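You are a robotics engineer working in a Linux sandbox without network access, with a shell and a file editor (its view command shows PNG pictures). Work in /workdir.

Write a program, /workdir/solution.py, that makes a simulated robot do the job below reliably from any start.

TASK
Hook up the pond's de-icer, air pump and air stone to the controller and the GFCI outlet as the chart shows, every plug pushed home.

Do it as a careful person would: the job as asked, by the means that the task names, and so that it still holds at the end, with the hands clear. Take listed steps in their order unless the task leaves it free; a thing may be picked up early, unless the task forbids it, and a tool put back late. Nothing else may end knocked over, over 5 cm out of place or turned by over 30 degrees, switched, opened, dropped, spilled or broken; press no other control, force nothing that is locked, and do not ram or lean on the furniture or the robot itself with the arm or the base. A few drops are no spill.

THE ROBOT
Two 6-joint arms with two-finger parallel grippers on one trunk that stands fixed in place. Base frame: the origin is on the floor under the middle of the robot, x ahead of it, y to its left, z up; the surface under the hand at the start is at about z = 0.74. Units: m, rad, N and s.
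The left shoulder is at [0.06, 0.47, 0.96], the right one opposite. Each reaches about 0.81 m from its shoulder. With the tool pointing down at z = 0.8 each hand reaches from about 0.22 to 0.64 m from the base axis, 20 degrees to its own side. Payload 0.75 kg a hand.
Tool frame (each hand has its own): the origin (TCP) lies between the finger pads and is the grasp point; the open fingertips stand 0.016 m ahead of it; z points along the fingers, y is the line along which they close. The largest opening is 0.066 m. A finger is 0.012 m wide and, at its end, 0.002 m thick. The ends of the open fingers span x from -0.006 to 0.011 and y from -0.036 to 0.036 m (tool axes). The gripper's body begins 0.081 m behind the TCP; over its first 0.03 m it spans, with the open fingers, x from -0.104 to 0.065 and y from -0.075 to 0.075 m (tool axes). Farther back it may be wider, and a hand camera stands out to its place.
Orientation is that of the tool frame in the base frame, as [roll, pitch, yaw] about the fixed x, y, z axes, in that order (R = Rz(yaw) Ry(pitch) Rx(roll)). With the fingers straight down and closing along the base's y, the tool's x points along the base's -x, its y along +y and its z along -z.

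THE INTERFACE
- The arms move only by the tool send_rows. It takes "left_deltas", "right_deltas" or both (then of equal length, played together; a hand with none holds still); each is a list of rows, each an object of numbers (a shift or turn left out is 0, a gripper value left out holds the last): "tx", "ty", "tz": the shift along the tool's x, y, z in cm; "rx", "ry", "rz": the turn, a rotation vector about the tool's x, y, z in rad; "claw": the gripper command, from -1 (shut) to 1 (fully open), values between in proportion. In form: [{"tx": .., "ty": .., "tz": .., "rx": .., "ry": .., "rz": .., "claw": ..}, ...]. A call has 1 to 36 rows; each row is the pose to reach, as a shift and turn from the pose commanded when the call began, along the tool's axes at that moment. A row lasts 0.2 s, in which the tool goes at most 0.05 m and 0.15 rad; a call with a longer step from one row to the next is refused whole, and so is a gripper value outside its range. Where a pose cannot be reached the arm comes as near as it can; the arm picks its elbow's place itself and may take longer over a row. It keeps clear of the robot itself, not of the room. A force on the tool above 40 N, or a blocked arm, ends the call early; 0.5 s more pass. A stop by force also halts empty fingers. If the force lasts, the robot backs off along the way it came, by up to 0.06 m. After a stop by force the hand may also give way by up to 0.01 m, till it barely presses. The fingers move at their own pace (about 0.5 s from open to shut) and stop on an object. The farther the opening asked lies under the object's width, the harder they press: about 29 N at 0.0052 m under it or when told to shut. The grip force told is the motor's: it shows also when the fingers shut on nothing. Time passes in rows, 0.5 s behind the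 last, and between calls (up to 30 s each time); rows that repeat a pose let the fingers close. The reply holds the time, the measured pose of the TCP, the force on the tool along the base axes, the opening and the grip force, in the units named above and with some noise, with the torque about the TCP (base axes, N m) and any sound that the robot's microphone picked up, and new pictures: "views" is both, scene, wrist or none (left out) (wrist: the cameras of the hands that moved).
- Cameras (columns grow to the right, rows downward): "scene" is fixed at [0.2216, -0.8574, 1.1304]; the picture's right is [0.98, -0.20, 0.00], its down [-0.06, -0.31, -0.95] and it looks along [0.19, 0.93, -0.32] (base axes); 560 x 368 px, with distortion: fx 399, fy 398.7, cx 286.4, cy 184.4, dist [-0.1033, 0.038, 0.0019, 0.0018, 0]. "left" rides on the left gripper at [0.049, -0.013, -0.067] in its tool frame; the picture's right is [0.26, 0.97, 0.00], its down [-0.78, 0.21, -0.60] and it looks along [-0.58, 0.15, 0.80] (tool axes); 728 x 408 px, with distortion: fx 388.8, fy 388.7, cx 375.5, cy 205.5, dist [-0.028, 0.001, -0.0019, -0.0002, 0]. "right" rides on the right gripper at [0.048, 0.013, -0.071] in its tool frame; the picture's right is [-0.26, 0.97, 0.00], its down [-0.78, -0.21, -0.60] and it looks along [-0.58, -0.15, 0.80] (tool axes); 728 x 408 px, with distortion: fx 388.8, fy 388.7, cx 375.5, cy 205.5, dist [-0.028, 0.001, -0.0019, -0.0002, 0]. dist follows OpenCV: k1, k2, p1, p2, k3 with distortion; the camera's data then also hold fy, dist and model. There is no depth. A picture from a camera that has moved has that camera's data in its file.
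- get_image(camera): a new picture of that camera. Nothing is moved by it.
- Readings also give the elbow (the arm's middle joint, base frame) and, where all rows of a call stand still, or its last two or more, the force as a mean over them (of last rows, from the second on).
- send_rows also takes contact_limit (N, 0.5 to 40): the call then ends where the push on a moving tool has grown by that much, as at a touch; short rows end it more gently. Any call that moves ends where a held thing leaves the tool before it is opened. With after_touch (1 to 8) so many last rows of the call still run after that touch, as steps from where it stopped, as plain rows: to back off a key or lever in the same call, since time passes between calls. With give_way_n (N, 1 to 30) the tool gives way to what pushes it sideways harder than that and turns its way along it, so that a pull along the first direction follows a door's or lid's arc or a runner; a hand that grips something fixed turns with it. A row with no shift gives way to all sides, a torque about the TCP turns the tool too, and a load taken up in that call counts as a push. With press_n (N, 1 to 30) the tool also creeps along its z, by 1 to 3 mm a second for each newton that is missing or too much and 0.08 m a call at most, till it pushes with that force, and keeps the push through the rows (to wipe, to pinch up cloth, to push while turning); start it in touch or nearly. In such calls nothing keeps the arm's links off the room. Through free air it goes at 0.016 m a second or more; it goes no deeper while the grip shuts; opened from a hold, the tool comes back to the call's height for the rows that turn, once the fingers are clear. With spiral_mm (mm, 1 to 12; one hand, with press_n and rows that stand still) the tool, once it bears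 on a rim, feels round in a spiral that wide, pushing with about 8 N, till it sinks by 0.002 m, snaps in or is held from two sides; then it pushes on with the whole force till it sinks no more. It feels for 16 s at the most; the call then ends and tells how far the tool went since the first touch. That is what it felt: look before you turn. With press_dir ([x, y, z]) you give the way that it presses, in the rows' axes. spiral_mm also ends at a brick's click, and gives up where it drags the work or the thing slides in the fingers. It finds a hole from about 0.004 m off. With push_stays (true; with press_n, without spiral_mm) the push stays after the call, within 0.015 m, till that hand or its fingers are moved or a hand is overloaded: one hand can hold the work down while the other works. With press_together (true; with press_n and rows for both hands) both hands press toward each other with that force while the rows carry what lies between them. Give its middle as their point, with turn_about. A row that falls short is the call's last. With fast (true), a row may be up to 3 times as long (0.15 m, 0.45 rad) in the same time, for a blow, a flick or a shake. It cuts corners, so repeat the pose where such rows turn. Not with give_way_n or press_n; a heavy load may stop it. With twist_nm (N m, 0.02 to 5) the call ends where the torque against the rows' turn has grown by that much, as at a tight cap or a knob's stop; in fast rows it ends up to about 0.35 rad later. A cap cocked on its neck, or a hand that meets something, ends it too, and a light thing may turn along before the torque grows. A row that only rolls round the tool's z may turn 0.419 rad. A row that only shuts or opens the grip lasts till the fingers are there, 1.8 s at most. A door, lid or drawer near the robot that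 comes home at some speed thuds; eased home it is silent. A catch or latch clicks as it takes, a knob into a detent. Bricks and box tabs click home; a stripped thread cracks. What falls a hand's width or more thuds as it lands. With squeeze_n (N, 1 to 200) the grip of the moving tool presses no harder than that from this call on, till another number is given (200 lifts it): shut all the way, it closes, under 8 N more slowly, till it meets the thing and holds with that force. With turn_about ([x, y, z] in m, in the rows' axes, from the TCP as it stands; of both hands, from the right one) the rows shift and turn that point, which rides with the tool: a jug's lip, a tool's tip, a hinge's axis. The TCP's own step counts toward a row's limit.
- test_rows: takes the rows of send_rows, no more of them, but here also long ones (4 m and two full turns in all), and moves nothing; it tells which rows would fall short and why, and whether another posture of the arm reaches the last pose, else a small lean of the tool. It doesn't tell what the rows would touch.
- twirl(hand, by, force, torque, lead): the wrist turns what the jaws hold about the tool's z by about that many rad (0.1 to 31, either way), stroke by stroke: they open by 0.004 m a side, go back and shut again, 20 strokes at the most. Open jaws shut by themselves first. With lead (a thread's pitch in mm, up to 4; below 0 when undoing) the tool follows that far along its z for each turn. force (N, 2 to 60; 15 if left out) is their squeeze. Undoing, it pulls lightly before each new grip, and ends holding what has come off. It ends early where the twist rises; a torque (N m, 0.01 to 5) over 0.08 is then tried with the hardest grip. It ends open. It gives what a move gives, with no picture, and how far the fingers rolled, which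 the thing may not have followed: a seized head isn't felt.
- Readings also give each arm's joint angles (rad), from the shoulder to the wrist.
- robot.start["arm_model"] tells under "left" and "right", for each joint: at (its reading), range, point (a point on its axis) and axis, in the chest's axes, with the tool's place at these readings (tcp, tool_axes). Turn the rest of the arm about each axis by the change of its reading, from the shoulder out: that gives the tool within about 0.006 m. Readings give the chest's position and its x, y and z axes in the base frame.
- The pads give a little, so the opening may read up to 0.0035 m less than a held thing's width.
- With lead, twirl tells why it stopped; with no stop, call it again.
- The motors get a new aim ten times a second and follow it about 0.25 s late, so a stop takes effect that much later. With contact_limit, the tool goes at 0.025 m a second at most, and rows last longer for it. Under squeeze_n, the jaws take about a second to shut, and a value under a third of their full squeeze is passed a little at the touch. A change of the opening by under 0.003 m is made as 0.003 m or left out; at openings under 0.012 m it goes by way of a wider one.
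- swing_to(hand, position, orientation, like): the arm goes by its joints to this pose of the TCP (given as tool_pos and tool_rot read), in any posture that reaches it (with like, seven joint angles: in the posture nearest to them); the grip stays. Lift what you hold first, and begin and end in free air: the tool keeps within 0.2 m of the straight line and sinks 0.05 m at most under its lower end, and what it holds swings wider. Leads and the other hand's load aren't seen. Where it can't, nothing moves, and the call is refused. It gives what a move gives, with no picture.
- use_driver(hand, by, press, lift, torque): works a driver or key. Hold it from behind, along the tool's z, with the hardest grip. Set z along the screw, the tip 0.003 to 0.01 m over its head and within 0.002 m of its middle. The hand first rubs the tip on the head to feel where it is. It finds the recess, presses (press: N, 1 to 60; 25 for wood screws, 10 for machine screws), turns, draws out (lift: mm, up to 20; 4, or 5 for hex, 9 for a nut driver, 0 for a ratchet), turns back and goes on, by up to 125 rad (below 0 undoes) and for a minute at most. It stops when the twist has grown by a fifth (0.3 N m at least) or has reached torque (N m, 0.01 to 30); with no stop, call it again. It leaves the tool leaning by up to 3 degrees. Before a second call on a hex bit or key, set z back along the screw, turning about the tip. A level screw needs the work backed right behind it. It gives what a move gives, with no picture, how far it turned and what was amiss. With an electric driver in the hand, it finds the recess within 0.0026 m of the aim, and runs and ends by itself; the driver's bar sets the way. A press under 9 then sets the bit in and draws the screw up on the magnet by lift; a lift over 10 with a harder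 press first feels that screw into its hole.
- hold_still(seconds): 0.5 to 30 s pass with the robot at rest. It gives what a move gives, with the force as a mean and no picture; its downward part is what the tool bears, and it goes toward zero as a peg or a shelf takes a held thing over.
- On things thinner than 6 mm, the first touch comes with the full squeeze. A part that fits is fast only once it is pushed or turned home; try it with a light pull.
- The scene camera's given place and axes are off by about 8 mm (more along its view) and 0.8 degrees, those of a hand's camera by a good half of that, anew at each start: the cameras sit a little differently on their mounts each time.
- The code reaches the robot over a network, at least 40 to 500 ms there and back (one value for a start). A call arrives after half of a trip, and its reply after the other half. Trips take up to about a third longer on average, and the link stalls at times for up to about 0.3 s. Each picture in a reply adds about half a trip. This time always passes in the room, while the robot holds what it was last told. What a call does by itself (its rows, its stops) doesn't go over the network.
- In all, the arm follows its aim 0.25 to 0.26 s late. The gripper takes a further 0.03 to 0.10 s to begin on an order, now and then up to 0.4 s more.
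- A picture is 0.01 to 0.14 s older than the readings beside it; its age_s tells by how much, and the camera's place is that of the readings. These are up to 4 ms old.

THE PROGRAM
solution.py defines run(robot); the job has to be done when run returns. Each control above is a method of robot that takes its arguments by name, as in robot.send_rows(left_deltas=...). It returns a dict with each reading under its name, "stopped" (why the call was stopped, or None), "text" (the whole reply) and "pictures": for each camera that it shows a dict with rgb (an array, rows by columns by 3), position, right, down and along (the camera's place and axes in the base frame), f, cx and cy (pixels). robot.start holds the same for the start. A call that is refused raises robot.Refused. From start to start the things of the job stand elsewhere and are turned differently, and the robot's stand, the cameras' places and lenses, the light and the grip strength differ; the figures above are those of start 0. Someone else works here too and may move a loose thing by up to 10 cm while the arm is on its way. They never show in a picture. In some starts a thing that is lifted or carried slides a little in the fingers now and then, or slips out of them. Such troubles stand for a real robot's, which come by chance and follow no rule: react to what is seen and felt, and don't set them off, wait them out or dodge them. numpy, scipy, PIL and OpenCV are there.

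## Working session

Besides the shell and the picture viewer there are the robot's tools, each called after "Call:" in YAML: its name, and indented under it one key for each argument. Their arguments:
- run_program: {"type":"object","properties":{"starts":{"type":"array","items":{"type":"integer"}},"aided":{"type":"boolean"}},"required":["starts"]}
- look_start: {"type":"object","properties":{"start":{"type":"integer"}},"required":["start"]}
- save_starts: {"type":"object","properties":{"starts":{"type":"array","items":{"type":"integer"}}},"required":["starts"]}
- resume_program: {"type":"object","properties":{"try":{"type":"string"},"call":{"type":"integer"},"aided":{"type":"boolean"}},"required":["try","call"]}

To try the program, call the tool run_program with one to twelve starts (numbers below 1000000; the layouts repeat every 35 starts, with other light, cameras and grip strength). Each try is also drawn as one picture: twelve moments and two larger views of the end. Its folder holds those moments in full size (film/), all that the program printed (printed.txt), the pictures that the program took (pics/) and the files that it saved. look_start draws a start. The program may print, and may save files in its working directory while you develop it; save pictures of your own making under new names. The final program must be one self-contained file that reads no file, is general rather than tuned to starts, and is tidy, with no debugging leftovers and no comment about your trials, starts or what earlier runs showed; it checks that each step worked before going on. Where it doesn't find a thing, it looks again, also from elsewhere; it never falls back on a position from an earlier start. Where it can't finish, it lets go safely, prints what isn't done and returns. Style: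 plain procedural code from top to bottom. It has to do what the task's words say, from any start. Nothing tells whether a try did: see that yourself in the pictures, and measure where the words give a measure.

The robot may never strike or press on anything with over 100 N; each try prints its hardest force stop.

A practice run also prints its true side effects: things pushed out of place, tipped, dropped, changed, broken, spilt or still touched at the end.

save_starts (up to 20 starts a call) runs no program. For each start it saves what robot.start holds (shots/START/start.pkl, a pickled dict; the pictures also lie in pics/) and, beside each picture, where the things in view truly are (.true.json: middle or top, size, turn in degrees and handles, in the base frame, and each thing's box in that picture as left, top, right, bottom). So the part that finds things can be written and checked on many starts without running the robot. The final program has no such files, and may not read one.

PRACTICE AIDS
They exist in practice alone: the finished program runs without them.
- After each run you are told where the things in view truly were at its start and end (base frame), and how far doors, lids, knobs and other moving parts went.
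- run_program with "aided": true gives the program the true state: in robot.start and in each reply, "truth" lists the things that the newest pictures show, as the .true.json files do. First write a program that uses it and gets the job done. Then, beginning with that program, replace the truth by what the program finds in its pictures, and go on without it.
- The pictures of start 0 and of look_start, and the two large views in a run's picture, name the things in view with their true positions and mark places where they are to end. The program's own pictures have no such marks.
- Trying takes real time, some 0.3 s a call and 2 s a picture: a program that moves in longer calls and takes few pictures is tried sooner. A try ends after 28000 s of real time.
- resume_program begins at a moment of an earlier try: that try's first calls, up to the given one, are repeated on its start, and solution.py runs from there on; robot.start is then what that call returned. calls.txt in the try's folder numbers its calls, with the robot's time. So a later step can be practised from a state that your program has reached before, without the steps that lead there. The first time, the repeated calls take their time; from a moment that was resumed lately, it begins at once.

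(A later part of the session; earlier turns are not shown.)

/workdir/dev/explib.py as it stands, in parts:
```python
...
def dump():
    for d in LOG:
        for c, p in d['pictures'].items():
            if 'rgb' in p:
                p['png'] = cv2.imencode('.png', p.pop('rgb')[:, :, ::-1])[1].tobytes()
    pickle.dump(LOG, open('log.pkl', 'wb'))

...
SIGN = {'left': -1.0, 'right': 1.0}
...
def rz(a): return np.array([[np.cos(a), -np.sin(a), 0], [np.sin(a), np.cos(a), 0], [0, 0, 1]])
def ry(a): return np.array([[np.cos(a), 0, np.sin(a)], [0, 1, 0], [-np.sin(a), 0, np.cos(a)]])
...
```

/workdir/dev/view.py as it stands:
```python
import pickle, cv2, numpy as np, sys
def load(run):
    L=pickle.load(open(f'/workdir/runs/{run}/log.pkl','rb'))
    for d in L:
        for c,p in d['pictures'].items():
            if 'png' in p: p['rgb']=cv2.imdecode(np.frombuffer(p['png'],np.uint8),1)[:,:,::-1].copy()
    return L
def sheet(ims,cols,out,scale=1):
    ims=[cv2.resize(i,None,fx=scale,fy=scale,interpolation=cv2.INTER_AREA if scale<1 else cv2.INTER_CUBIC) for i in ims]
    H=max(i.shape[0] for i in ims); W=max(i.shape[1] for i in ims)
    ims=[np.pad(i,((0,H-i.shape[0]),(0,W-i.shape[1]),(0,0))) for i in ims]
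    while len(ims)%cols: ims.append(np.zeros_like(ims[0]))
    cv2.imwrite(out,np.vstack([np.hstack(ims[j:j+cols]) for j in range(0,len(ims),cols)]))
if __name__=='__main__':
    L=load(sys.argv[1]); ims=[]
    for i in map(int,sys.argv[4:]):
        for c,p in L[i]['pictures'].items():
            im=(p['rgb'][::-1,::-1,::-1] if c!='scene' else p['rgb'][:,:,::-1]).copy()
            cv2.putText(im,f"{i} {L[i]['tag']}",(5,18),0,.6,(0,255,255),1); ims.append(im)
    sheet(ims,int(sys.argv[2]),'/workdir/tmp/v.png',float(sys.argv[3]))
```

Call:
run_program:
  starts: [0,12]
  aided: true

```text
start 0: the program ran to its end; ended at 231 s after 94 calls; force stops 0; side effects: none; picture: runs/004_start0/film.png
truly, at the start (base frame, m): red lead middle [0.404, 0.309, 0.744]; red plug middle [0.418, 0.525, 0.749], turned 0.0 degrees; red plug middle [0.416, 0.093, 0.749], turned 180.0 degrees; black lead middle [0.466, 0.3, 0.744]; black plug middle [0.478, 0.487, 0.752], turned -3.0 degrees; black plug middle [0.461, 0.117, 0.749], turned 177.0 degrees; blue hose middle [0.263, -0.134, 0.743]; blue plug middle [0.234, 0.035, 0.747], turned 13.0 degrees; blue plug middle [0.314, -0.299, 0.747], turned -167.0 degrees; yellow lead middle [0.48, -0.218, 0.743]; yellow plug middle [0.475, -0.054, 0.746], turned 3.0 degrees; yellow plug middle [0.491, -0.383, 0.746], turned -177.0 degrees
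truly, at the end (base frame, m): red lead middle [0.404, 0.309, 0.744]; red plug middle [0.418, 0.525, 0.749], turned 0.0 degrees; red plug middle [0.416, 0.093, 0.749], turned 180.0 degrees; black lead middle [0.466, 0.3, 0.744]; black plug middle [0.478, 0.487, 0.752], turned -3.0 degrees; black plug middle [0.461, 0.117, 0.749], turned 177.0 degrees; blue hose middle [0.263, -0.134, 0.743]; blue plug middle [0.234, 0.035, 0.747], turned 13.0 degrees; blue plug middle [0.314, -0.299, 0.747], turned -167.0 degrees; yellow lead middle [0.48, -0.218, 0.743]; yellow plug middle [0.475, -0.054, 0.746], turned 3.0 degrees; yellow plug middle [0.491, -0.383, 0.746], turned -177.0 degrees
t=170.0 err mm [ 0.4 -0.1  4.4] deg [ 0.76  0.05 -0.56] F [-2.4, -3.5, 0.8] w 0.0660 stop None
r18            t=172.0 err mm [ 1.1  2.4 -2.5] deg [-0.35  0.11 -0.14] F [3.0, 2.5, -1.8] w 0.0660 stop None
r19            t=174.8 err mm [ 0.3 -2.6  1.6] deg [ 0.42  0.19 -0.21] F [-2.3, -2.7, 1.8] w 0.0660 stop None
r20            t=176.7 err mm [ 0.6 -3.7  1.7] deg [ 0.18 -0.32 -0.2 ] F [-3.7, -4.4, 0.3] w 0.0660 stop None
r21            t=178.3 err mm [-1.1 -0.4 -2.6] deg [-0.08  0.33  0.16] F [-2.5, -4.4, -1.0] w 0.0660 stop None
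r22            t=180.8 err mm [ 0.1 -0.6 -9. ] deg [-1.06  0.42 -0.5 ] F [1.4, 8.0, -1.5] w 0.0660 stop None
r23            t=182.6 err mm [ 1.7 -1.4 -4.7] deg [-0.41  0.05 -0.16] F [3.9, 4.8, -0.9] w 0.0660 stop None
r24            t=184.9 err mm [-0.1 -1.5  1.2] deg [ 0.21 -0.11  0.2 ] F [-2.5, -4.9, 0.3] w 0.0660 stop None
r25            t=187.2 err mm [ 0.5  2.1 -0.7] deg [ 0.18  0.39 -0.24] F [3.3, 3.1, -1.6] w 0.0660 stop None
r26            t=189.2 err mm [ 1.4 -2.3  1. ] deg [ 0.2  -0.55  0.05] F [-2.6, -3.9, 0.0] w 0.0660 stop None
r27            t=192.4 err mm [-2.6 -0.9 -6.6] deg [-0.32  0.82 -0.18] F [-0.2, 0.0, -3.0] w 0.0660 stop None
r28            t=194.8 err mm [-0.2  1.4 -2.4] deg [ 0.95 -0.17  0.21] F [3.9, 1.4, -2.3] w 0.0660 stop None
r29            t=199.5 err mm [-3.3  4.2 -0.5] deg [0.74 0.02 0.08] F [-3.5, -1.0, -0.1] w 0.0660 stop None
r30            t=203.9 err mm [-5.   3.9 -3.9] deg [0.78 0.74 0.08] F [0.5, -0.2, -3.4] w 0.0660 stop None
r31            t=207.5 err mm [-1.7 -0.8 -1.5] deg [ 0.74 -0.01  0.17] F [-2.9, -2.0, -1.5] w 0.0660 stop None
r32            t=209.9 err mm [-3.7  1.3 -2.5] deg [ 0.79 -0.13  0.41] F [-3.8, 0.3, -1.7] w 0.0660 stop None
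r33            t=212.3 err mm [-2.7 -2.3  3.7] deg [0.16 0.49 0.22] F [-3.9, -3.2, 0.3] w 0.0660 stop None
r34            t=216.4 err mm [ 0.2 -1.   0.8] deg [ 0.13 -0.2  -0.2 ] F [-3.0, -5.8, -0.7] w 0.0660 stop None
r35            t=219.8 err mm [-1.8  4.1  0.1] deg [-0.03 -0.03  0.03] F [3.1, 4.1, -0.1] w 0.0660 stop None
r36            t=222.3 err mm [-0.2 -2.2  3.5] deg [ 0.09 -0.33  0.16] F [-1.8, -5.1, 0.0] w 0.0660 stop None
r37            t=225.9 err mm [-2.4 -0.5 -9.7] deg [-1.18  0.7   0.32] F [-0.7, 0.5, -3.9] w 0.0660 stop None
r38            t=228.3 err mm [ 0.7  4.2 -0. ] deg [0.45 0.09 0.1 ] F [2.5, 1.4, -0.5] w 0.0660 stop None
r39            t=230.4 err mm [-4.4 -1.7 -2.8] deg [ 0.62 -0.11  0.24] F [-2.6, -3.4, 0.0] w 0.0660 stop None

start 12: the program ran to its end; ended at 195 s after 94 calls; force stops 0; side effects: none; picture: runs/004_start12/film.png
truly, at the start (base frame, m): red lead middle [0.432, 0.169, 0.744]; red plug middle [0.442, 0.389, 0.749], turned 2.0 degrees; red plug middle [0.458, -0.043, 0.749], turned -178.0 degrees; black lead middle [0.493, 0.226, 0.744]; black plug middle [0.548, 0.405, 0.752], turned -16.0 degrees; black plug middle [0.447, 0.049, 0.749], turned 164.0 degrees; blue hose middle [0.293, -0.271, 0.743]; blue plug middle [0.264, -0.101, 0.747], turned 13.0 degrees; blue plug middle [0.344, -0.435, 0.747], turned -167.0 degrees; yellow lead middle [0.454, -0.327, 0.743]; yellow plug middle [0.443, -0.162, 0.746], turned 5.0 degrees; yellow plug middle [0.471, -0.491, 0.746], turned -175.0 degrees; chart middle [0.74, -0.149, 0.873], turned -81.0 degrees
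truly, at the end (base frame, m): red lead middle [0.432, 0.169, 0.744]; red plug middle [0.442, 0.389, 0.749], turned 2.0 degrees; red plug middle [0.458, -0.043, 0.749], turned -178.0 degrees; black lead middle [0.493, 0.226, 0.744]; black plug middle [0.548, 0.405, 0.752], turned -16.0 degrees; black plug middle [0.447, 0.049, 0.749], turned 164.0 degrees; blue hose middle [0.293, -0.271, 0.743]; blue plug middle [0.264, -0.101, 0.747], turned 13.0 degrees; blue plug middle [0.344, -0.435, 0.747], turned -167.0 degrees; yellow lead middle [0.454, -0.327, 0.743]; yellow plug middle [0.443, -0.162, 0.746], turned 5.0 degrees; yellow plug middle [0.471, -0.491, 0.746], turned -175.0 degrees
r mm [ 0.7 -0.5  3.6] deg [ 0.56 -0.4  -0.21] F [-1.0, -2.1, 0.9] w 0.0657 stop None
r18            t=144.2 err mm [ 1.7  0.2 -3.8] deg [-0.67  0.09 -0.11] F [3.8, 3.1, -2.1] w 0.0657 stop None
r19            t=146.7 err mm [-0.3 -2.   1. ] deg [-0.09 -0.01 -0.11] F [-2.9, -3.4, 1.3] w 0.0657 stop None
r20            t=148.3 err mm [ 0.7 -0.3 -0.6] deg [-0.34 -0.13 -0.18] F [-4.0, -6.5, -0.7] w 0.0657 stop None
r21            t=149.7 err mm [  0.6  -0.2 -11.1] deg [-0.89  0.58 -0.07] F [1.2, 1.9, -2.4] w 0.0657 stop None
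r22            t=151.7 err mm [  2.5  -1.4 -11.2] deg [-1.33  0.17 -0.53] F [2.5, 7.2, -1.6] w 0.0657 stop None
r23            t=153.2 err mm [ 2.1 -0.4 -3.3] deg [-0.94  0.09 -0.11] F [3.6, 4.1, -1.3] w 0.0657 stop None
r24            t=155.1 err mm [ 1.2 -2.1 -0. ] deg [-0.08 -0.36 -0.01] F [-2.4, -4.5, 0.4] w 0.0657 stop None
r25            t=156.9 err mm [-0.7  1.2 -1.2] deg [-0.16  0.33 -0.67] F [2.5, 2.7, -0.9] w 0.0657 stop None
r26            t=158.6 err mm [ 0.8 -3.1  0.8] deg [-0.19 -0.63 -0.1 ] F [-3.0, -3.1, 0.1] w 0.0657 stop None
r27            t=161.5 err mm [-2.4 -1.7 -7.7] deg [-0.66  0.8  -0.14] F [1.0, 0.2, -3.2] w 0.0657 stop None
r28            t=163.5 err mm [1.3 3.3 0.3] deg [ 0.29 -0.08  0.35] F [3.4, 2.1, -2.4] w 0.0657 stop None
r29            t=167.8 err mm [-0.8  2.3  1.2] deg [ 0.61 -0.1   0.44] F [-3.2, -0.4, 0.4] w 0.0657 stop None
r30            t=171.9 err mm [-4.   2.6 -3.9] deg [ 0.38  0.54 -0.12] F [0.9, 0.6, -2.7] w 0.0657 stop None
r31            t=175.1 err mm [-1.6 -1.3  0.3] deg [ 0.26 -0.16  0.03] F [-2.4, -2.1, -1.5] w 0.0657 stop None
r32            t=177.0 err mm [-2.3  0.6 -0.4] deg [-0.08 -0.17  0.31] F [-4.9, -0.4, -2.0] w 0.0657 stop None
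r33            t=179.1 err mm [-1.2 -3.9  1.6] deg [-0.2   0.29  0.25] F [-2.9, -2.8, 0.0] w 0.0657 stop None
r34            t=182.7 err mm [ 2.  -3.4 -0.9] deg [-0.42 -0.43 -0.47] F [-2.3, -5.2, 0.0] w 0.0657 stop None
r35            t=185.8 err mm [ 1.1  0.8 -2.5] deg [-0.55 -0.12 -0.12] F [3.2, 3.4, 1.0] w 0.0657 stop None
r36            t=187.9 err mm [-0.1 -2.4  1.1] deg [-0.35 -0.4   0.06] F [-1.7, -5.0, 0.4] w 0.0657 stop None
r37            t=191.2 err mm [ -1.1  -1.  -11.4] deg [-1.49  0.57  0.46] F [-0.5, 0.5, -2.4] w 0.0657 stop None
r38            t=193.0 err mm [0.  0.4 2.2] deg [ 0.04 -0.12 -0.09] F [2.6, 1.1, 0.5] w 0.0657 stop None
r39            t=194.7 err mm [-3.9 -1.8  1.3] deg [-0.01 -0.26  0.18] F [-2.7, -2.3, -0.2] w 0.0657 stop None
```

```bash
cd /workdir; ls runs dev tmp; grep -c . runs/004_start0/printed.txt; grep -c "reach" runs/004_start0/printed.txt runs/004_start12/printed.txt; python3 dev/view.py 004_start0 3 0.75 2 4 6 7 8 9 10 11 12 13 14 15 34 35 36
```

```text
dev:
e1.py
e2.py
explib.py
view.py

runs:
002_start1
003_start0
004_start0
004_start12

tmp:
a.png
bp.py
fk.py
m0.png
m18.png
m9.png
mont.py
mont2.py
tr.py
v.png
w.png
94
runs/004_start0/printed.txt:0
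runs/004_start12/printed.txt:0
```

View /workdir/tmp/v.png

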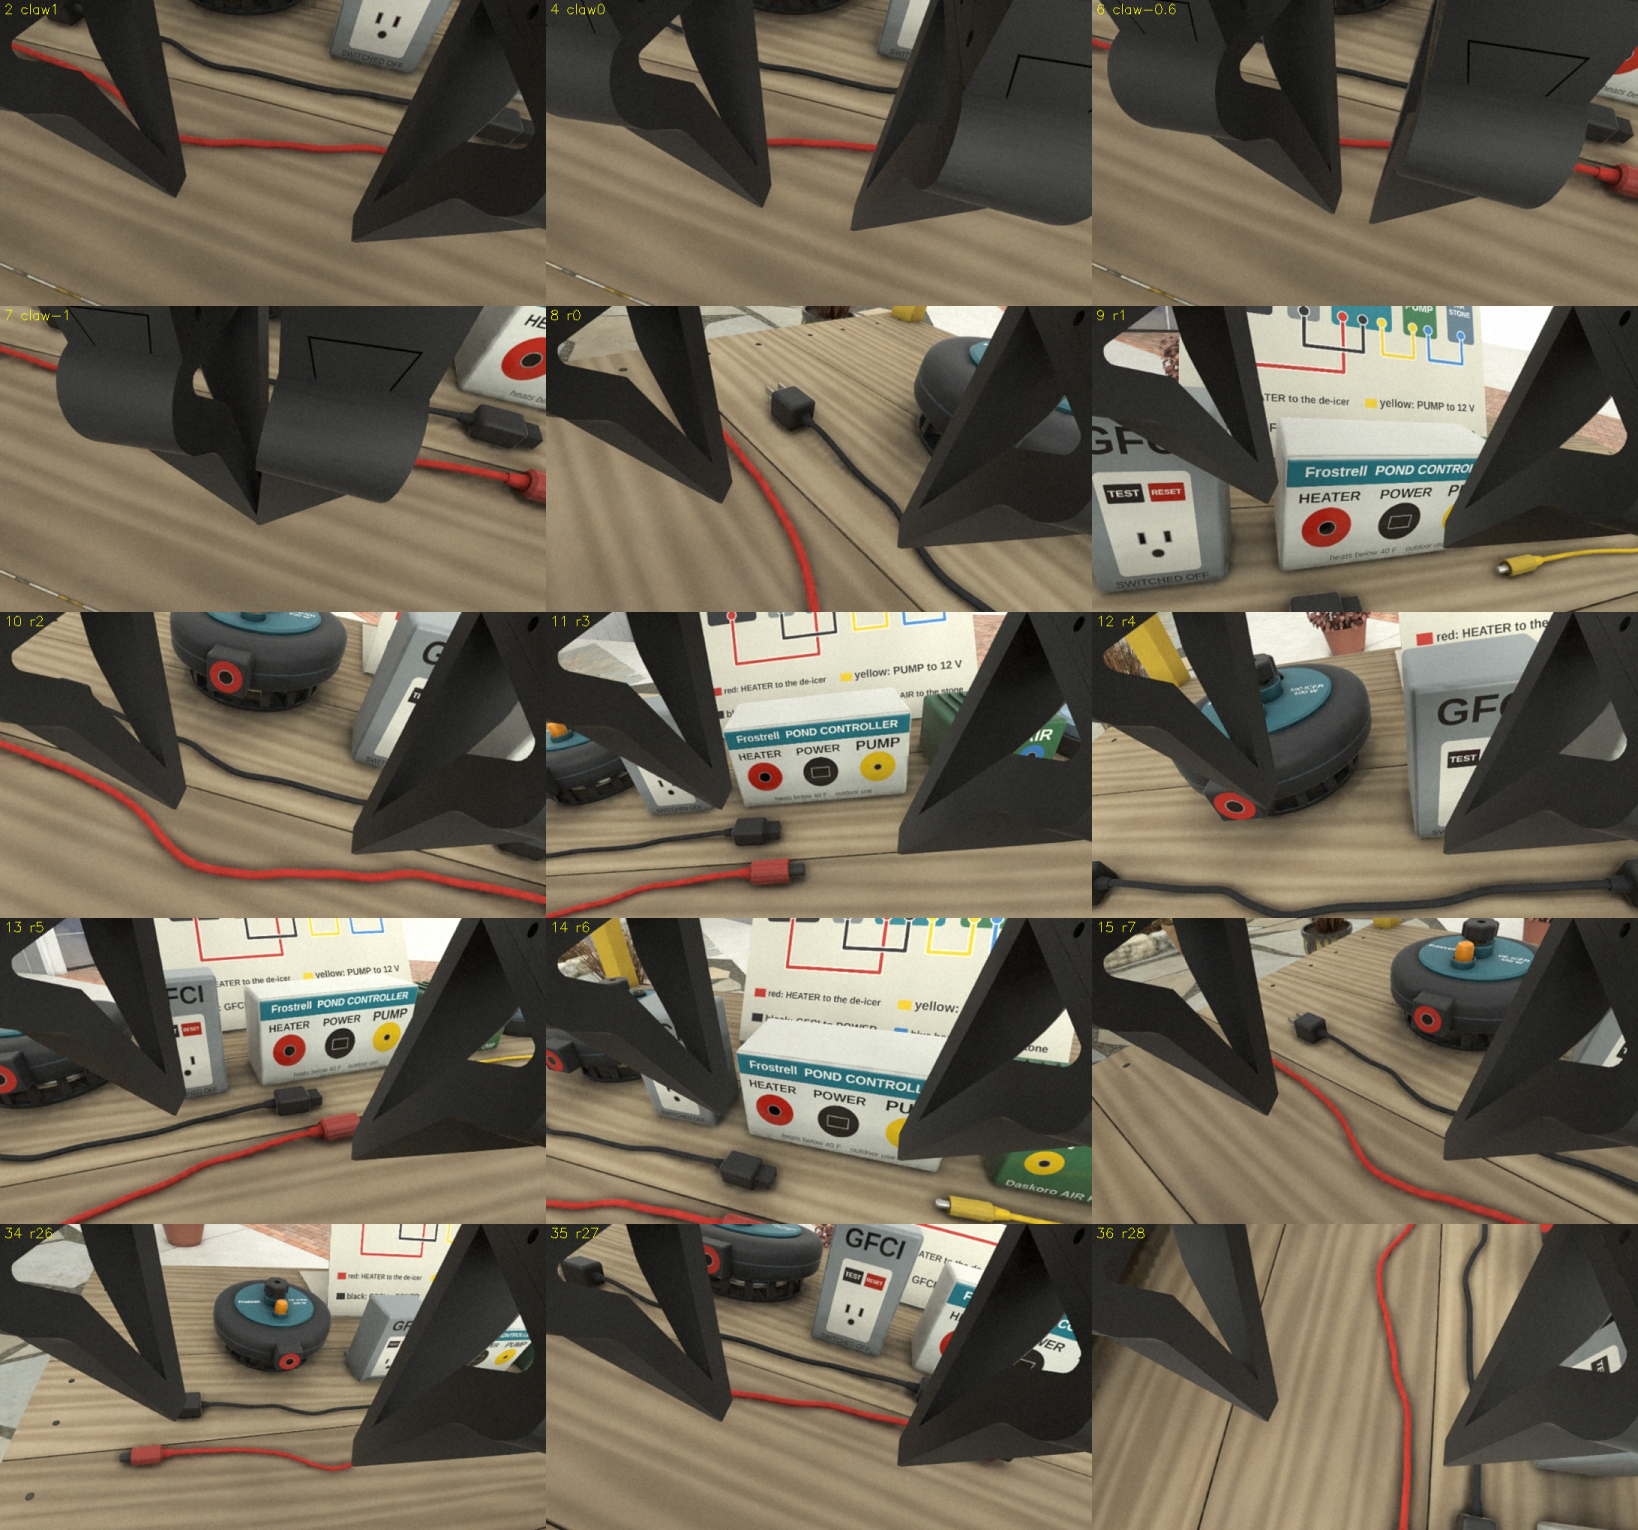

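```bash
cd /workdir; cat > dev/sfm.py <<'E'
import sys; sys.path.insert(0,'/workdir/dev')
from view import *
from scipy.spatial.transform import Rotation as Rot
from scipy.optimize import least_squares
from scipy.sparse import lil_matrix
run=sys.argv[1]
L=load(run)
V=[]
for i,d in enumerate(L):
    if d['tag'][0]=='r' or d['tag']=='start':
        for c,p in d['pictures'].items():
            if c!='scene': V.append(dict(i=i,hand=c,p=p,d=d))
mask={}
for h in ('left','right'):
    st=np.array([cv2.cvtColor(v['p']['rgb'],cv2.COLOR_RGB2GRAY) for v in V if v['hand']==h])
    m=(np.percentile(st,80,axis=0)<95).astype(np.uint8)
    m=cv2.dilate(m,np.ones((9,9)))
    mask[h]=(1-m)*255
cv2.imwrite('tmp/mask.png',np.hstack([mask['left'],mask['right']]))
sift=cv2.SIFT_create(contrastThreshold=0.012,enable_precise_upscale=True)
for v in V:
    p=v['p']; g=cv2.cvtColor(p['rgb'],cv2.COLOR_RGB2GRAY)
    kp,de=sift.detectAndCompute(g,mask[v['hand']])
    de=np.sqrt(de/de.sum(1,keepdims=True))
    K=np.array([[p['f'],0,p['cx']],[0,p['fy'],p['cy']],[0,0,1]])
    v['n']=cv2.undistortPoints(np.array([[k.pt] for k in kp]),K,np.array(p['dist'],float))[:,0]; v['de']=de; v['sz']=np.array([k.size for k in kp])
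    v['R']=np.column_stack([p['right'],p['down'],p['along']]); v['R']=Rot.from_matrix(v['R']).as_matrix(); v['c']=np.array(p['position'])
bf=cv2.BFMatcher()
par={}
def find(a):
    while par.setdefault(a,a)!=a: a=par[a]
    return a
for a in range(len(V)):
    for b in range(a):
        A,B=V[a],V[b]
        S=A['de']@B['de'].T
        j=S.argmax(1); D=np.sqrt(np.maximum(2-2*np.sort(S,1)[:,-2:],0))
        ok=(D[:,1]<0.75*D[:,0])&(S.argmax(0)[j]==np.arange(len(j)))&(A['sz']<14)
        ia=np.where(ok)[0]; ib=j[ia]
        if len(ia)<12: continue
        ra=np.c_[A['n'][ia],np.ones(len(ia))]@A['R'].T; rb=np.c_[B['n'][ib],np.ones(len(ia))]@B['R'].T
        E,inl=cv2.findEssentialMat(A['n'][ia],B['n'][ib],np.eye(3),cv2.RANSAC,0.999,1.2/389)
        if E is None or inl.sum()<12: continue
        for x,y,k in zip(ia,ib,inl[:,0]):
            if k: par[find((a,x))]=find((b,y))
T={}
for k in list(par): T.setdefault(find(k),[]).append(k)
def tri(tr):
    A=np.zeros((3,3)); b=np.zeros(3)
    for a,x in tr:
        d=V[a]['R']@np.r_[V[a]['n'][x],1]; d/=np.linalg.norm(d); M=np.eye(3)-np.outer(d,d); A+=M; b+=M@V[a]['c']
    return np.linalg.solve(A+1e-9*np.eye(3),b)
TR=[t for t in T.values() if len(t)>=3 and len(set(a for a,x in t))==len(t)]
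X=np.array([tri(t) for t in TR])
ok=(X[:,0]>0.15)&(X[:,0]<0.95)&(abs(X[:,1])<0.8)&(X[:,2]>0.68)&(X[:,2]<1.05)
TR=[t for t,o in zip(TR,ok) if o]; X=X[ok]
print('tracks',len(TR))
R0=np.array([v['R'] for v in V]); C0=np.array([v['c'] for v in V]); nv=len(V)
cam=np.zeros((nv,6))
def solve(TR,X,cam,sc,iters=25):
    ci=np.array([a for t in TR for a,x in t]); pi=np.array([k for k,t in enumerate(TR) for _ in t]); ob=np.array([V[a]['n'][x] for t in TR for a,x in t])
    W=np.r_[[0.1/0.05]*3,[0.1/0.01]*3]
    for it in range(iters):
        R=Rot.from_rotvec(cam[:,:3]).as_matrix()@R0; C=C0+cam[:,3:]
        dv=X[pi]-C[ci]; Y=np.einsum('nji,nj->ni',R[ci],dv)
        r=(Y[:,:2]/Y[:,2:]-ob)*389; e=np.linalg.norm(r,axis=1); w=1/(1+(e/sc)**2)
        Jy=np.zeros((len(r),2,3)); Jy[:,0,0]=Jy[:,1,1]=389/Y[:,2]; Jy[:,:,2]=-389*Y[:,:2]/Y[:,2:]**2
        Jx=Jy@R[ci].transpose(0,2,1)
        Jc=np.concatenate([np.cross(Jx,dv[:,None,:]),-Jx],2)
        U=np.zeros((nv,6,6)); np.add.at(U,ci,w[:,None,None]*Jc.transpose(0,2,1)@Jc); U+=np.diag(W**2)
        Vv=np.zeros((len(X),3,3)); np.add.at(Vv,pi,w[:,None,None]*Jx.transpose(0,2,1)@Jx); Vv+=np.eye(3)*100
        gc=np.zeros((nv,6)); np.add.at(gc,ci,w[:,None]*np.einsum('nij,ni->nj',Jc,r)); gc+=cam*W**2
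        gx=np.zeros((len(X),3)); np.add.at(gx,pi,w[:,None]*np.einsum('nij,ni->nj',Jx,r))
        Wm=np.zeros((nv,6,len(X),3)); Wm[ci,:,pi,:]=w[:,None,None]*Jc.transpose(0,2,1)@Jx
        Vi=np.linalg.inv(Vv); WV=np.einsum('cipj,pjk->cipk',Wm,Vi).reshape(nv*6,-1); Wm=Wm.reshape(nv*6,-1)
        S=-WV@Wm.T
        for a in range(nv): S[a*6:a*6+6,a*6:a*6+6]+=U[a]
        dc=np.linalg.solve(S,-(gc.ravel()-WV@gx.ravel()))
        dx=-np.einsum('pjk,pk->pj',Vi,gx+(Wm.T@dc).reshape(-1,3))
        dc=dc.reshape(nv,6); cam[:,:3]=(Rot.from_rotvec(dc[:,:3])*Rot.from_rotvec(cam[:,:3])).as_rotvec(); cam[:,3:]+=dc[:,3:]; X=X+dx
    return X,cam,e,ci,pi
for sc in (20,5,1.5,0.7):
    X,cam,e,ci,pi=solve(TR,X,cam,sc,8); print(sc,np.median(e),(e<1).mean())
for a,v in enumerate(V):
    v['cnt']=int(((ci==a)&(e<1)).sum()); v['Rt']=Rot.from_rotvec(cam[a,:3]).as_matrix()@R0[a]; v['ct']=C0[a]+cam[a,3:]
good=np.array([(e[pi==k]<1).sum()>=4 for k in range(len(X))])
pickle.dump(dict(V=[{k:v[k] for k in ('i','hand','cnt','Rt','ct','R','c')} for v in V],X=X[good]),open(f'tmp/sfm_{run}.pkl','wb'))
print([v['cnt'] for v in V]); print(np.histogram(X[good][:,2],np.arange(.72,.80,.003))[0])
E
time python3 dev/sfm.py 004_start0; python3 dev/sfm.py 004_start12
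```

```text
tracks 2266
20 1.7166246338879307 0.2744220730797912
5 0.6345004213978408 0.6504267130665341
1.5 0.4524210828017643 0.7247493578589775
0.7 0.36056969786574267 0.7254950700140856
[135, 78, 34, 194, 32, 161, 60, 161, 204, 45, 203, 197, 58, 183, 131, 108, 60, 121, 139, 155, 46, 158, 46, 77, 36, 85, 79, 95, 43, 63, 5, 86, 21, 145, 75, 2, 103, 4, 47, 22, 21, 151, 64, 281, 78, 193, 70, 68, 46, 141, 96, 223, 162, 204, 177, 148, 244, 186, 164, 162, 119, 114, 190, 172, 302, 159, 142, 106, 97, 80, 12, 1, 42, 45, 1, 5, 37, 126, 80, 135, 64, 151]
[ 0  0  0  0  0  0  0  0  0  0  0  4  4  8 10 22 43 56 65 11  5  0  5  2
 15 21]
tracks 1645
20 1.832288814482373 0.2582941108942716
5 0.6895924359031554 0.6266789117208128
1.5 0.45936570612848543 0.7167948570772587
0.7 0.35305719241203326 0.7196647916427505
[93, 85, 35, 73, 42, 135, 19, 62, 164, 77, 158, 156, 63, 71, 175, 127, 30, 30, 103, 139, 29, 112, 47, 26, 68, 37, 18, 23, 23, 27, 5, 52, 0, 135, 14, 0, 52, 4, 12, 7, 0, 116, 55, 142, 73, 122, 67, 61, 28, 105, 95, 97, 129, 117, 114, 130, 159, 119, 120, 131, 106, 117, 134, 118, 147, 106, 114, 91, 81, 61, 5, 1, 43, 45, 5, 10, 61, 101, 101, 114, 78, 122]
[0 0 0 0 0 0 0 0 0 0 0 0 0 0 0 0 0 0 0 0 0 0 0 0 0 0]
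real	2m29.123s
user	4m31.257s
sys	0m1.820s
```

```bash
cd /workdir; cat > dev/errfit.py <<'E'
import sys; sys.path.insert(0,'/workdir/dev')
from view import *
from explib import *
from scipy.optimize import least_squares
np.set_printoptions(precision=2,suppress=True,linewidth=150)
def fk(hand,q):
    s=SIGN[hand]; p=np.array([.06,-s*.47,.96]); R=rz(s*q[0])@ry(q[1]); p=p+R@[.0596,0,.3]; R=R@ry(q[2]); p=p+R@[0,0,.3]
    R=R@rz(s*q[3])@ry(q[4])@rz(s*q[5]); return p+R@[0,0,.1997],R
for run in sys.argv[1:]:
    L=pickle.load(open(f'runs/{run}/log.pkl','rb')); S=pickle.load(open(f'tmp/sfm_{run}.pkl','rb'))
    V=[v for v in S['V'] if v['cnt']>55]; X=S['X']
    best=0; rng=np.random.default_rng(0)
    for _ in range(5000):
        a,b,c=X[rng.choice(len(X),3,False)]; n=np.cross(b-a,c-a); n/=np.linalg.norm(n)
        if abs(n[2])<.95: continue
        k=abs((X-a)@n)<.001
        if k.sum()>best: best=k.sum(); T=X[k]
    print(run,'table pts',best,T.mean(0),np.linalg.svd(T-T.mean(0))[2][2]); T=T[::max(1,len(T)//30)]
    for v in V:
        d=L[v['i']]; h=v['hand']; v['q']=np.delete(d[h+'_joint angles'],2); p,R=fk(h,v['q']); v['p']=p; v['Rq']=R
        v['mc']=R.T@(v['c']-p); v['mR']=R.T@v['R']
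    for model in ('joint','tool','joint+flex','tool+joint','tool+joint+flex'):
        def res(x):
            G=Rot.from_rotvec(x[:3]).as_matrix(); out=[]
            for v in V:
                y=x[7:].reshape(2,-1)[int(v['hand']=='right')]; h=v['hand']; q=v['q'].copy()
                if 'joint' in model: q=q+y[:6]
                if 'flex' in model:
                    q[1]+=y[15]*np.hypot(v['p'][0]-.06,abs(v['p'][1])-.47); q[2]+=y[16]*np.sin(v['q'][1]+v['q'][2]); 
                    ax=rz(SIGN[h]*q[0])@ry(q[1]+q[2]); tq=np.cross(v['Rq'][:,2],[0,0,-1])
                    q[3]+=y[17]*tq@ax[:,2]; q[4]+=y[18]*tq@(ax@rz(SIGN[h]*q[3]))[:,1]
                p,R=fk(h,q)
                if 'tool' in model: R=R@Rot.from_rotvec(y[6:9]).as_matrix()
                c=p+R@(v['mc']+y[9:12]); Rc=R@Rot.from_rotvec(y[12:15]).as_matrix()@v['mR']
                out.append(np.r_[((1+x[6])*G@(v['ct']-[.5,0,.8])+[.5,0,.8]+x[3:6]-c)*1e3,np.degrees(Rot.from_matrix(G@v['Rt']@Rc.T).as_rotvec())*3])
            tz=((1+x[6])*(T-[.5,0,.8])@G.T+[.5,0,.8]+x[3:6])[:,2]
            y=x[7:].reshape(2,-1)
            return np.r_[np.ravel(out),(tz-.74)*1e3,(y*np.r_[[10]*9,[200]*3,[130]*3,[10]*4]).ravel()]
        r=least_squares(res,np.zeros(7+38),loss='soft_l1'); e=r.fun[:6*len(V)].reshape(-1,6)
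        print(model,'rms mm',np.sqrt((e[:,:3]**2).mean(0)),'deg',np.sqrt((e[:,3:]**2).mean(0))/3,'scale',r.x[6])
        for y in r.x[7:].reshape(2,-1): print('    dq',np.degrees(y[:6]),'tool',np.degrees(y[6:9]),'cam',y[9:12]*1e3,np.degrees(y[12:15]),'flex',np.degrees(y[15:]))
        S['gauge']=r.x[:7]
    G=Rot.from_rotvec(r.x[:3]).as_matrix(); x=r.x
    for v in V[::5]:
        ct=(1+x[6])*G@(v['ct']-[.5,0,.8])+[.5,0,.8]+x[3:6]; Rt=G@v['Rt']@v['mR'].T
        print(v['hand'],v['p'],'tcp err',(ct-Rt@v['mc']-v['p'])*1e3,'rot',np.degrees(Rot.from_matrix(Rt@v['Rq'].T).as_rotvec()))
    pickle.dump(S,open(f'tmp/sfm_{run}.pkl','wb'))
E
OMP_NUM_THREADS=1 python3 dev/errfit.py 004_start0 004_start12
```

```text
004_start0 table pts 89 [0.55 0.05 0.83] [0.06 0.02 1.  ]
joint rms mm [4.46 5.51 5.28] deg [0.24 0.46 0.58] scale 0.2174655176011242
    dq [-1.77  2.11  1.07  2.95 -4.66  0.94] tool [-0. -0.  0.] cam [ 8.47  0.75 22.81] [ 0.21  0.09 -0.02] flex [-0.  0.  0.  0.]
    dq [ 0.02  4.84 -0.68 -0.88 -5.06 -0.01] tool [ 0. -0.  0.] cam [-0.1   0.62 35.07] [-0.4   0.09  0.  ] flex [0. 0. 0. 0.]
tool rms mm [10.79  9.53  1.95] deg [0.49 1.12 0.48] scale 0.22561886967996453
    dq [ 0. -0.  0.  0. -0. -0.] tool [ 1.74  0.64 -2.62] cam [15.81 -2.04 47.69] [ 0.01  0.06 -0.01] flex [-0.  0.  0. -0.]
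    dq [-0.  0.  0. -0. -0.  0.] tool [-1.94 -0.88 -0.43] cam [13.71  5.25 71.14] [-0.    0.04 -0.03] flex [0. 0. 0. 0.]
joint+flex rms mm [3.38 4.38 3.22] deg [0.72 0.83 0.36] scale 0.2167850362485487
    dq [-1.86  7.83  0.03  2.07 -3.85 -0.02] tool [ 0. -0. -0.] cam [ 6.87  0.22 23.55] [ 0.68 -1.23 -0.01] flex [-8.21 -1.16 -6.85  4.75]
    dq [-0.64  7.87 -1.45 -0.78 -5.19 -0.59] tool [ 0.  0. -0.] cam [ 0.59  0.35 37.35] [-0.32 -0.92  0.  ] flex [-6.17  0.77  4.21  3.6 ]
tool+joint rms mm [4.44 5.49 5.31] deg [0.24 0.46 0.58] scale 0.21739918816274859
    dq [-1.78  2.15  1.03  2.94 -4.63  0.47] tool [ 0.25  0.01 -0.47] cam [ 8.44  0.5  22.62] [-0.    0.08 -0.02] flex [ 0. -0. -0.  0.]
    dq [ 0.01  4.85 -0.7  -0.89 -5.03 -0.  ] tool [-0.41  0.04 -0.  ] cam [-0.08  0.88 35.08] [-0.01  0.05  0.  ] flex [0. 0. 0. 0.]
tool+joint+flex rms mm [3.34 4.37 3.21] deg [0.75 0.86 0.36] scale 0.21690074798432016
    dq [-1.87  7.96  0.03  2.07 -3.7  -0.03] tool [ 0.8  -1.58  0.03] cam [ 5.58 -0.36 22.53] [ 0.    0.07 -0.  ] flex [-8.34 -1.23 -7.22  5.08]
    dq [-0.61  8.02 -1.52 -0.79 -5.16 -0.28] tool [-0.34 -1.09 -0.28] cam [-0.06  0.6  36.87] [-0.02  0.05  0.  ] flex [-6.37  0.79  4.31  3.74]
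right [ 0.34 -0.1   1.01] tcp err [ 19.47   9.87 -72.62] rot [ 0.96 -1.04  0.22]
left [0.34 0.17 0.85] tcp err [  4.21   0.61 -54.9 ] rot [-3.21  1.64  2.57]
left [0.45 0.13 0.86] tcp err [  5.67   1.42 -55.08] rot [-3.49  1.31  2.32]
left [0.46 0.03 0.83] tcp err [  9.5   -1.11 -51.7 ] rot [-3.39  1.26  2.08]
left [0.35 0.11 0.82] tcp err [  9.37  -9.96 -55.19] rot [-2.96  1.38  2.64]
left [0.4  0.31 0.93] tcp err [ 14.73   5.38 -53.95] rot [-2.79 -0.09  2.95]
right [0.44 0.05 0.81] tcp err [ 15.39   9.37 -72.43] rot [ 0.94 -0.33  1.41]
right [ 0.45 -0.14  0.88] tcp err [ 20.23   5.64 -71.94] rot [ 1.01 -1.32  1.33]
right [ 0.35 -0.15  0.83] tcp err [ 17.25   7.81 -71.52] rot [1.26 0.05 1.53]
right [ 0.39 -0.22  0.84] tcp err [ 18.89   8.06 -67.96] rot [ 0.65 -0.67  1.13]
right [ 0.42 -0.13  0.84] tcp err [ 19.35   7.29 -70.44] rot [ 0.8  -0.97  1.02]
right [ 0.3  -0.23  0.96] tcp err [ 18.12   9.32 -66.35] rot [-0.17 -1.07  0.2 ]
004_start12 table pts 83 [ 0.48 -0.06  0.86] [-0.06  0.03 -1.  ]
joint rms mm [4.62 5.67 8.11] deg [0.54 0.67 0.7 ] scale 0.5635444647569199
    dq [-0.88  2.44  1.55  4.31 -8.21  3.36] tool [ 0. -0.  0.] cam [ 4.16 -0.21 48.93] [ 0.95  0.08 -0.03] flex [-0.  0. -0.  0.]
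    dq [-2.72  5.57 -1.02  2.06 -1.5  -0.97] tool [-0.  0.  0.] cam [ 1.53 -2.18 21.7 ] [ 0.88 -0.03  0.01] flex [0. 0. 0. 0.]
tool rms mm [11.27 10.8   3.77] deg [0.73 1.17 0.69] scale 0.5756296556920374
    dq [-0. -0.  0.  0.  0. -0.] tool [ 3.82 -1.15 -5.79] cam [24.33  3.46 78.78] [ 0.04  0.05 -0.06] flex [ 0. -0.  0.  0.]
    dq [ 0.  0.  0.  0.  0. -0.] tool [0.53 0.55 1.78] cam [14.17  2.3  70.87] [-0.01  0.04  0.01] flex [0. 0. 0. 0.]
joint+flex rms mm [3.75 4.88 6.14] deg [0.72 0.96 0.45] scale 0.5623692875184716
    dq [-1.23  7.88 -0.43  2.22 -6.7   2.63] tool [ 0. -0. -0.] cam [ 7.27 -1.91 49.51] [ 2.16 -0.2  -0.01] flex [-7.79 -0.77 -7.38  4.91]
    dq [-3.3   7.88 -1.01  1.9  -1.46 -1.21] tool [ 0.  0. -0.] cam [ 1.62 -1.49 22.1 ] [ 0.78 -0.93  0.  ] flex [-4.56 -0.17  5.33  2.91]
tool+joint rms mm [4.6  5.66 8.14] deg [0.54 0.68 0.7 ] scale 0.5635567696827234
    dq [-0.89  2.48  1.5   4.3  -8.09  1.67] tool [ 1.08 -0.01 -1.67] cam [ 4.06 -0.84 49.11] [ 0.02  0.06 -0.01] flex [-0.  0. -0.  0.]
    dq [-2.72  5.57 -0.99  2.08 -1.53 -0.48] tool [ 0.91 -0.06 -0.48] cam [ 1.44 -2.9  21.22] [0.03 0.03 0.01] flex [0. 0. 0. 0.]
tool+joint+flex rms mm [3.67 4.83 6.08] deg [0.74 1.   0.44] scale 0.5629244648630247
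    dq [-1.23  7.99 -0.33  2.05 -6.33  1.35] tool [ 2.53 -0.58 -1.35] cam [ 6.76 -3.39 49.88] [0.04 0.06 0.  ] flex [-8.   -0.86 -7.99  5.15]
    dq [-3.24  7.91 -0.97  1.94 -1.52 -0.61] tool [ 0.82 -1.02 -0.61] cam [ 0.72 -2.12 21.29] [0.02 0.02 0.01] flex [-4.61 -0.22  5.41  3.04]
right [ 0.38 -0.26  1.07] tcp err [ 16.61  -6.38 -56.7 ] rot [-1.09  3.   -1.6 ]
left [0.41 0.04 0.89] tcp err [ 14.23 -19.59 -82.3 ] rot [-7.71  1.76  2.35]
left [0.44 0.13 0.86] tcp err [ 14.71 -20.5  -84.2 ] rot [-8.33  1.97  2.94]
left [0.34 0.02 0.83] tcp err [ 10.93 -21.93 -77.97] rot [-7.38  2.19  3.35]
right [0.44 0.05 0.81] tcp err [ 20.38 -23.74 -73.29] rot [-2.1   3.3  -3.37]
right [ 0.45 -0.14  0.89] tcp err [ 13.05 -19.36 -65.29] rot [-1.61  3.61 -2.99]
right [ 0.35 -0.15  0.83] tcp err [ 13.37 -19.94 -62.39] rot [-2.37  2.91 -3.99]
right [ 0.39 -0.23  0.83] tcp err [ 15.2  -20.64 -59.7 ] rot [-1.91  2.31 -3.93]
right [ 0.42 -0.13  0.84] tcp err [ 16.25 -20.98 -63.8 ] rot [-1.88  2.92 -3.38]
right [ 0.28 -0.04  0.88] tcp err [ 20.   -15.27 -62.35] rot [-1.92  3.87 -2.53]
right [ 0.29 -0.16  0.92] tcp err [ 13.78 -12.53 -58.81] rot [-1.99  3.76 -2.99]/workdir/dev/errfit.py:14: RuntimeWarning: invalid value encountered in divide
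  a,b,c=X[rng.choice(len(X),3,False)]; n=np.cross(b-a,c-a); n/=np.linalg.norm(n)
```

```bash
cd /workdir; sed -i 's/(tz-.74)\*1e3,//; s/for model in .*/for model in ("joint","tool","tool+joint+flex","joint+flex"):/' dev/errfit.py; cat >> dev/errfit.py <<'E'
    Xg=(1+x[6])*(X-[.5,0,.8])@G.T+[.5,0,.8]+x[3:6]; print(np.histogram(Xg[:,2],np.arange(.72,.80,.003))[0])
E
OMP_NUM_THREADS=1 python3 dev/errfit.py 004_start0 004_start12 2>&1 | grep -v Warn
```

```text
  a,b,c=X[rng.choice(len(X),3,False)]; n=np.cross(b-a,c-a); n/=np.linalg.norm(n)
004_start0 table pts 89 [0.55 0.05 0.83] [0.06 0.02 1.  ]
joint rms mm [0.36 0.5  0.47] deg [0.08 0.1  0.09] scale 0.21421870387909686
    dq [-0.86 -0.05  0.01  2.09 -1.21  0.85] tool [ 0. -0. -0.] cam [  1.27   0.27 -17.8 ] [-0.27  0.06 -0.  ] flex [-0.  0. -0. -0.]
    dq [ 0.33  0.14  0.02 -0.49 -2.49  0.13] tool [ 0.  0. -0.] cam [-2.69  0.34  7.01] [-0.47  0.24 -0.01] flex [0. 0. 0. 0.]
tool rms mm [1.54 1.01 1.06] deg [0.49 1.12 0.46] scale 0.21442828401976188
    dq [-0.  0. -0.  0.  0.  0.] tool [ 1.45  0.76 -2.5 ] cam [  0.27  -4.26 -19.18] [ 0.03 -0.02 -0.  ] flex [ 0. -0.  0. -0.]
    dq [ 0. -0. -0.  0. -0. -0.] tool [-2.14 -0.84 -0.28] cam [-3.15  5.26  5.11] [-0.05 -0.01 -0.05] flex [0. 0. 0. 0.]
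tool+joint+flex rms mm [0.34 0.48 0.46] deg [0.08 0.1  0.09] scale 0.21377959463485155
    dq [-0.85 -0.19  0.01  2.04 -1.18  0.44] tool [-0.25  0.09 -0.44] cam [  1.42   0.49 -17.71] [-0.02 -0.02 -0.  ] flex [ 0.21  0.04 -0.16 -0.2 ]
    dq [ 0.33  0.29 -0.31 -0.46 -2.56  0.06] tool [-0.44  0.25  0.06] cam [-2.39  0.77  7.2 ] [-0.02  0.01 -0.01] flex [-0.31  0.41 -0.16  0.15]
joint+flex rms mm [0.34 0.48 0.46] deg [0.08 0.1  0.09] scale 0.213770217166287
    dq [-0.85 -0.17  0.01  2.03 -1.16  0.88] tool [ 0.  0. -0.] cam [  1.3    0.11 -17.68] [-0.25  0.05 -0.  ] flex [ 0.2   0.04 -0.2  -0.2 ]
    dq [ 0.33  0.29 -0.31 -0.45 -2.57  0.11] tool [-0. -0.  0.] cam [-2.67  0.29  6.95] [-0.44  0.24 -0.01] flex [-0.31  0.42 -0.16  0.18]
right [ 0.34 -0.1   1.01] tcp err [ 6.85  9.12 -8.03] rot [ 2.03 -1.5   0.24]
left [0.34 0.17 0.85] tcp err [-7.28  1.84 15.05] rot [-2.15  1.15  2.6 ]
left [0.45 0.13 0.86] tcp err [-6.2   2.53 14.83] rot [-2.43  0.83  2.34]
left [0.46 0.03 0.83] tcp err [-2.15  0.84 16.61] rot [-2.32  0.79  2.1 ]
left [0.35 0.11 0.82] tcp err [-1.97 -7.8  13.54] rot [-1.9   0.9   2.67]
left [0.4  0.31 0.93] tcp err [ 2.27  4.65 19.05] rot [-1.73 -0.58  2.96]
right [0.44 0.05 0.81] tcp err [ 4.09 12.09 -3.61] rot [ 2.   -0.8   1.44]
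right [ 0.45 -0.14  0.88] tcp err [ 8.34  7.29 -6.78] rot [ 2.08 -1.79  1.35]
right [ 0.35 -0.15  0.83] tcp err [ 6.09 10.48 -7.18] rot [ 2.32 -0.43  1.56]
right [ 0.39 -0.22  0.84] tcp err [ 7.59 10.92 -4.71] rot [ 1.72 -1.14  1.15]
right [ 0.42 -0.13  0.84] tcp err [ 7.94  9.89 -5.26] rot [ 1.87 -1.44  1.04]
right [ 0.3  -0.23  0.96] tcp err [ 5.95  9.9  -4.21] rot [ 0.9  -1.53  0.22]
[ 0  0  0  0  1 21 66 35 37 37 22  6  2  2  1  4  4  7 29 32 14  1  3 10  6 17]
004_start12 table pts 83 [ 0.48 -0.06  0.86] [-0.06  0.03 -1.  ]
joint rms mm [1.15 0.98 1.98] deg [0.33 0.22 0.1 ] scale 0.5551833180503922
    dq [-0.23 -0.7   0.16  2.37 -2.6   3.32] tool [ 0. -0.  0.] cam [ 0.25 -1.88  2.88] [ 0.13 -0.33 -0.01] flex [-0.  0.  0.  0.]
    dq [-1.6  -0.8  -0.1   2.68  0.9  -0.41] tool [-0. -0.  0.] cam [-1.05 -2.28 -4.94] [ 0.66 -0.09  0.01] flex [0. 0. 0. 0.]
tool rms mm [1.53 1.86 2.6 ] deg [0.88 1.11 0.69] scale 0.5507045271291896
    dq [ 0.  0.  0.  0.  0. -0.] tool [ 3.26 -0.49 -5.67] cam [ 5.91 -5.82  4.32] [ 0.08  0.07 -0.01] flex [ 0. -0.  0. -0.]
    dq [-0.  0.  0. -0. -0.  0.] tool [-0.1   1.23  1.92] cam [-0.95 -3.2  -1.79] [ 0.03 -0.01  0.03] flex [0. 0. 0. 0.]
tool+joint+flex rms mm [0.94 0.99 2.  ] deg [0.34 0.23 0.11] scale 0.5521504927952162
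    dq [-0.21 -0.65 -0.63  2.39 -2.6   1.69] tool [ 0.08 -0.38 -1.69] cam [-0.22 -2.44  2.13] [0.02 0.01 0.01] flex [-0.24  0.93  0.24  0.19]
    dq [-1.58 -0.76 -0.6   2.7   0.83 -0.22] tool [ 0.67 -0.06 -0.22] cam [-1.14 -3.26 -5.42] [ 0.04 -0.04  0.02] flex [-0.29  0.66 -0.14 -0.  ]
joint+flex rms mm [0.94 0.99 2.  ] deg [0.34 0.23 0.11] scale 0.5521195164258555
    dq [-0.21 -0.64 -0.65  2.36 -2.63  3.4 ] tool [-0. -0.  0.] cam [ 0.24 -2.33  2.35] [ 0.08 -0.3  -0.  ] flex [-0.25  0.94  0.27  0.16]
    dq [-1.59 -0.76 -0.6   2.7   0.85 -0.44] tool [-0.  0.  0.] cam [-1.07 -2.39 -5.33] [ 0.68 -0.1   0.01] flex [-0.29  0.66 -0.13 -0.02]
right [ 0.38 -0.26  1.07] tcp err [-1.09 -6.35 10.93] rot [ 1.65  1.27 -0.98]
left [0.41 0.04 0.89] tcp err [ -0.25 -11.65   1.58] rot [-5.02 -0.09  2.83]
left [0.44 0.13 0.86] tcp err [  0.   -11.86   4.88] rot [-5.65  0.1   3.41]
left [0.34 0.02 0.83] tcp err [ -1.26 -12.16   2.83] rot [-4.7   0.32  3.84]
right [0.44 0.05 0.81] tcp err [  7.73 -12.17  12.35] rot [ 0.67  1.61 -2.77]
right [ 0.45 -0.14  0.89] tcp err [ -0.5  -10.76  11.12] rot [ 1.15  1.91 -2.37]
right [ 0.35 -0.15  0.83] tcp err [ 2.44 -9.53 10.63] rot [ 0.41  1.23 -3.4 ]
right [ 0.39 -0.23  0.83] tcp err [ 4.52 -9.23 11.1 ] rot [ 0.87  0.63 -3.34]
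right [ 0.42 -0.13  0.84] tcp err [  4.39 -10.17  12.31] rot [ 0.89  1.23 -2.78]
right [ 0.28 -0.04  0.88] tcp err [ 6.79 -8.43 13.77] rot [ 0.83  2.16 -1.91]
right [ 0.29 -0.16  0.92] tcp err [ 0.46 -7.   11.25] rot [ 0.77  2.06 -2.37]
[ 0  0  0  0  0  0  0  1 15 61 25 31 36 11 11  1  3  3  0  3  2  6 21  4  0  0]
```

```bash
cd /workdir
cat > tmp/pts.py <<'E'
import sys; sys.path.insert(0,'dev')
from view import *
from scipy.spatial.transform import Rotation as Rot
S=pickle.load(open('tmp/sfm_004_start0.pkl','rb')); x=S['gauge']; G=Rot.from_rotvec(x[:3]).as_matrix()
X=(1+x[6])*(S['X']-[.5,0,.8])@G.T+[.5,0,.8]+x[3:6]
im=np.full((900,1700,3),255,np.uint8)
for p in X:
    c=(0,0,255) if p[2]<.743 else (0,150,0) if p[2]<.755 else (255,0,0)
    cv2.circle(im,(int(850-p[1]*1600),int((0.8-p[0])*1600)),1,c,-1)
for k in np.arange(.3,.8,.05): cv2.putText(im,'%.2f'%k,(0,int((.8-k)*1600)),0,.5,(0,0,0))
for k in np.arange(-.5,.5,.05): cv2.putText(im,'%.2f'%k,(int(850-k*1600),890),0,.5,(0,0,0))
cv2.imwrite('tmp/a.png',im)
E
python3 tmp/pts.py
```

```text
(no output)
```

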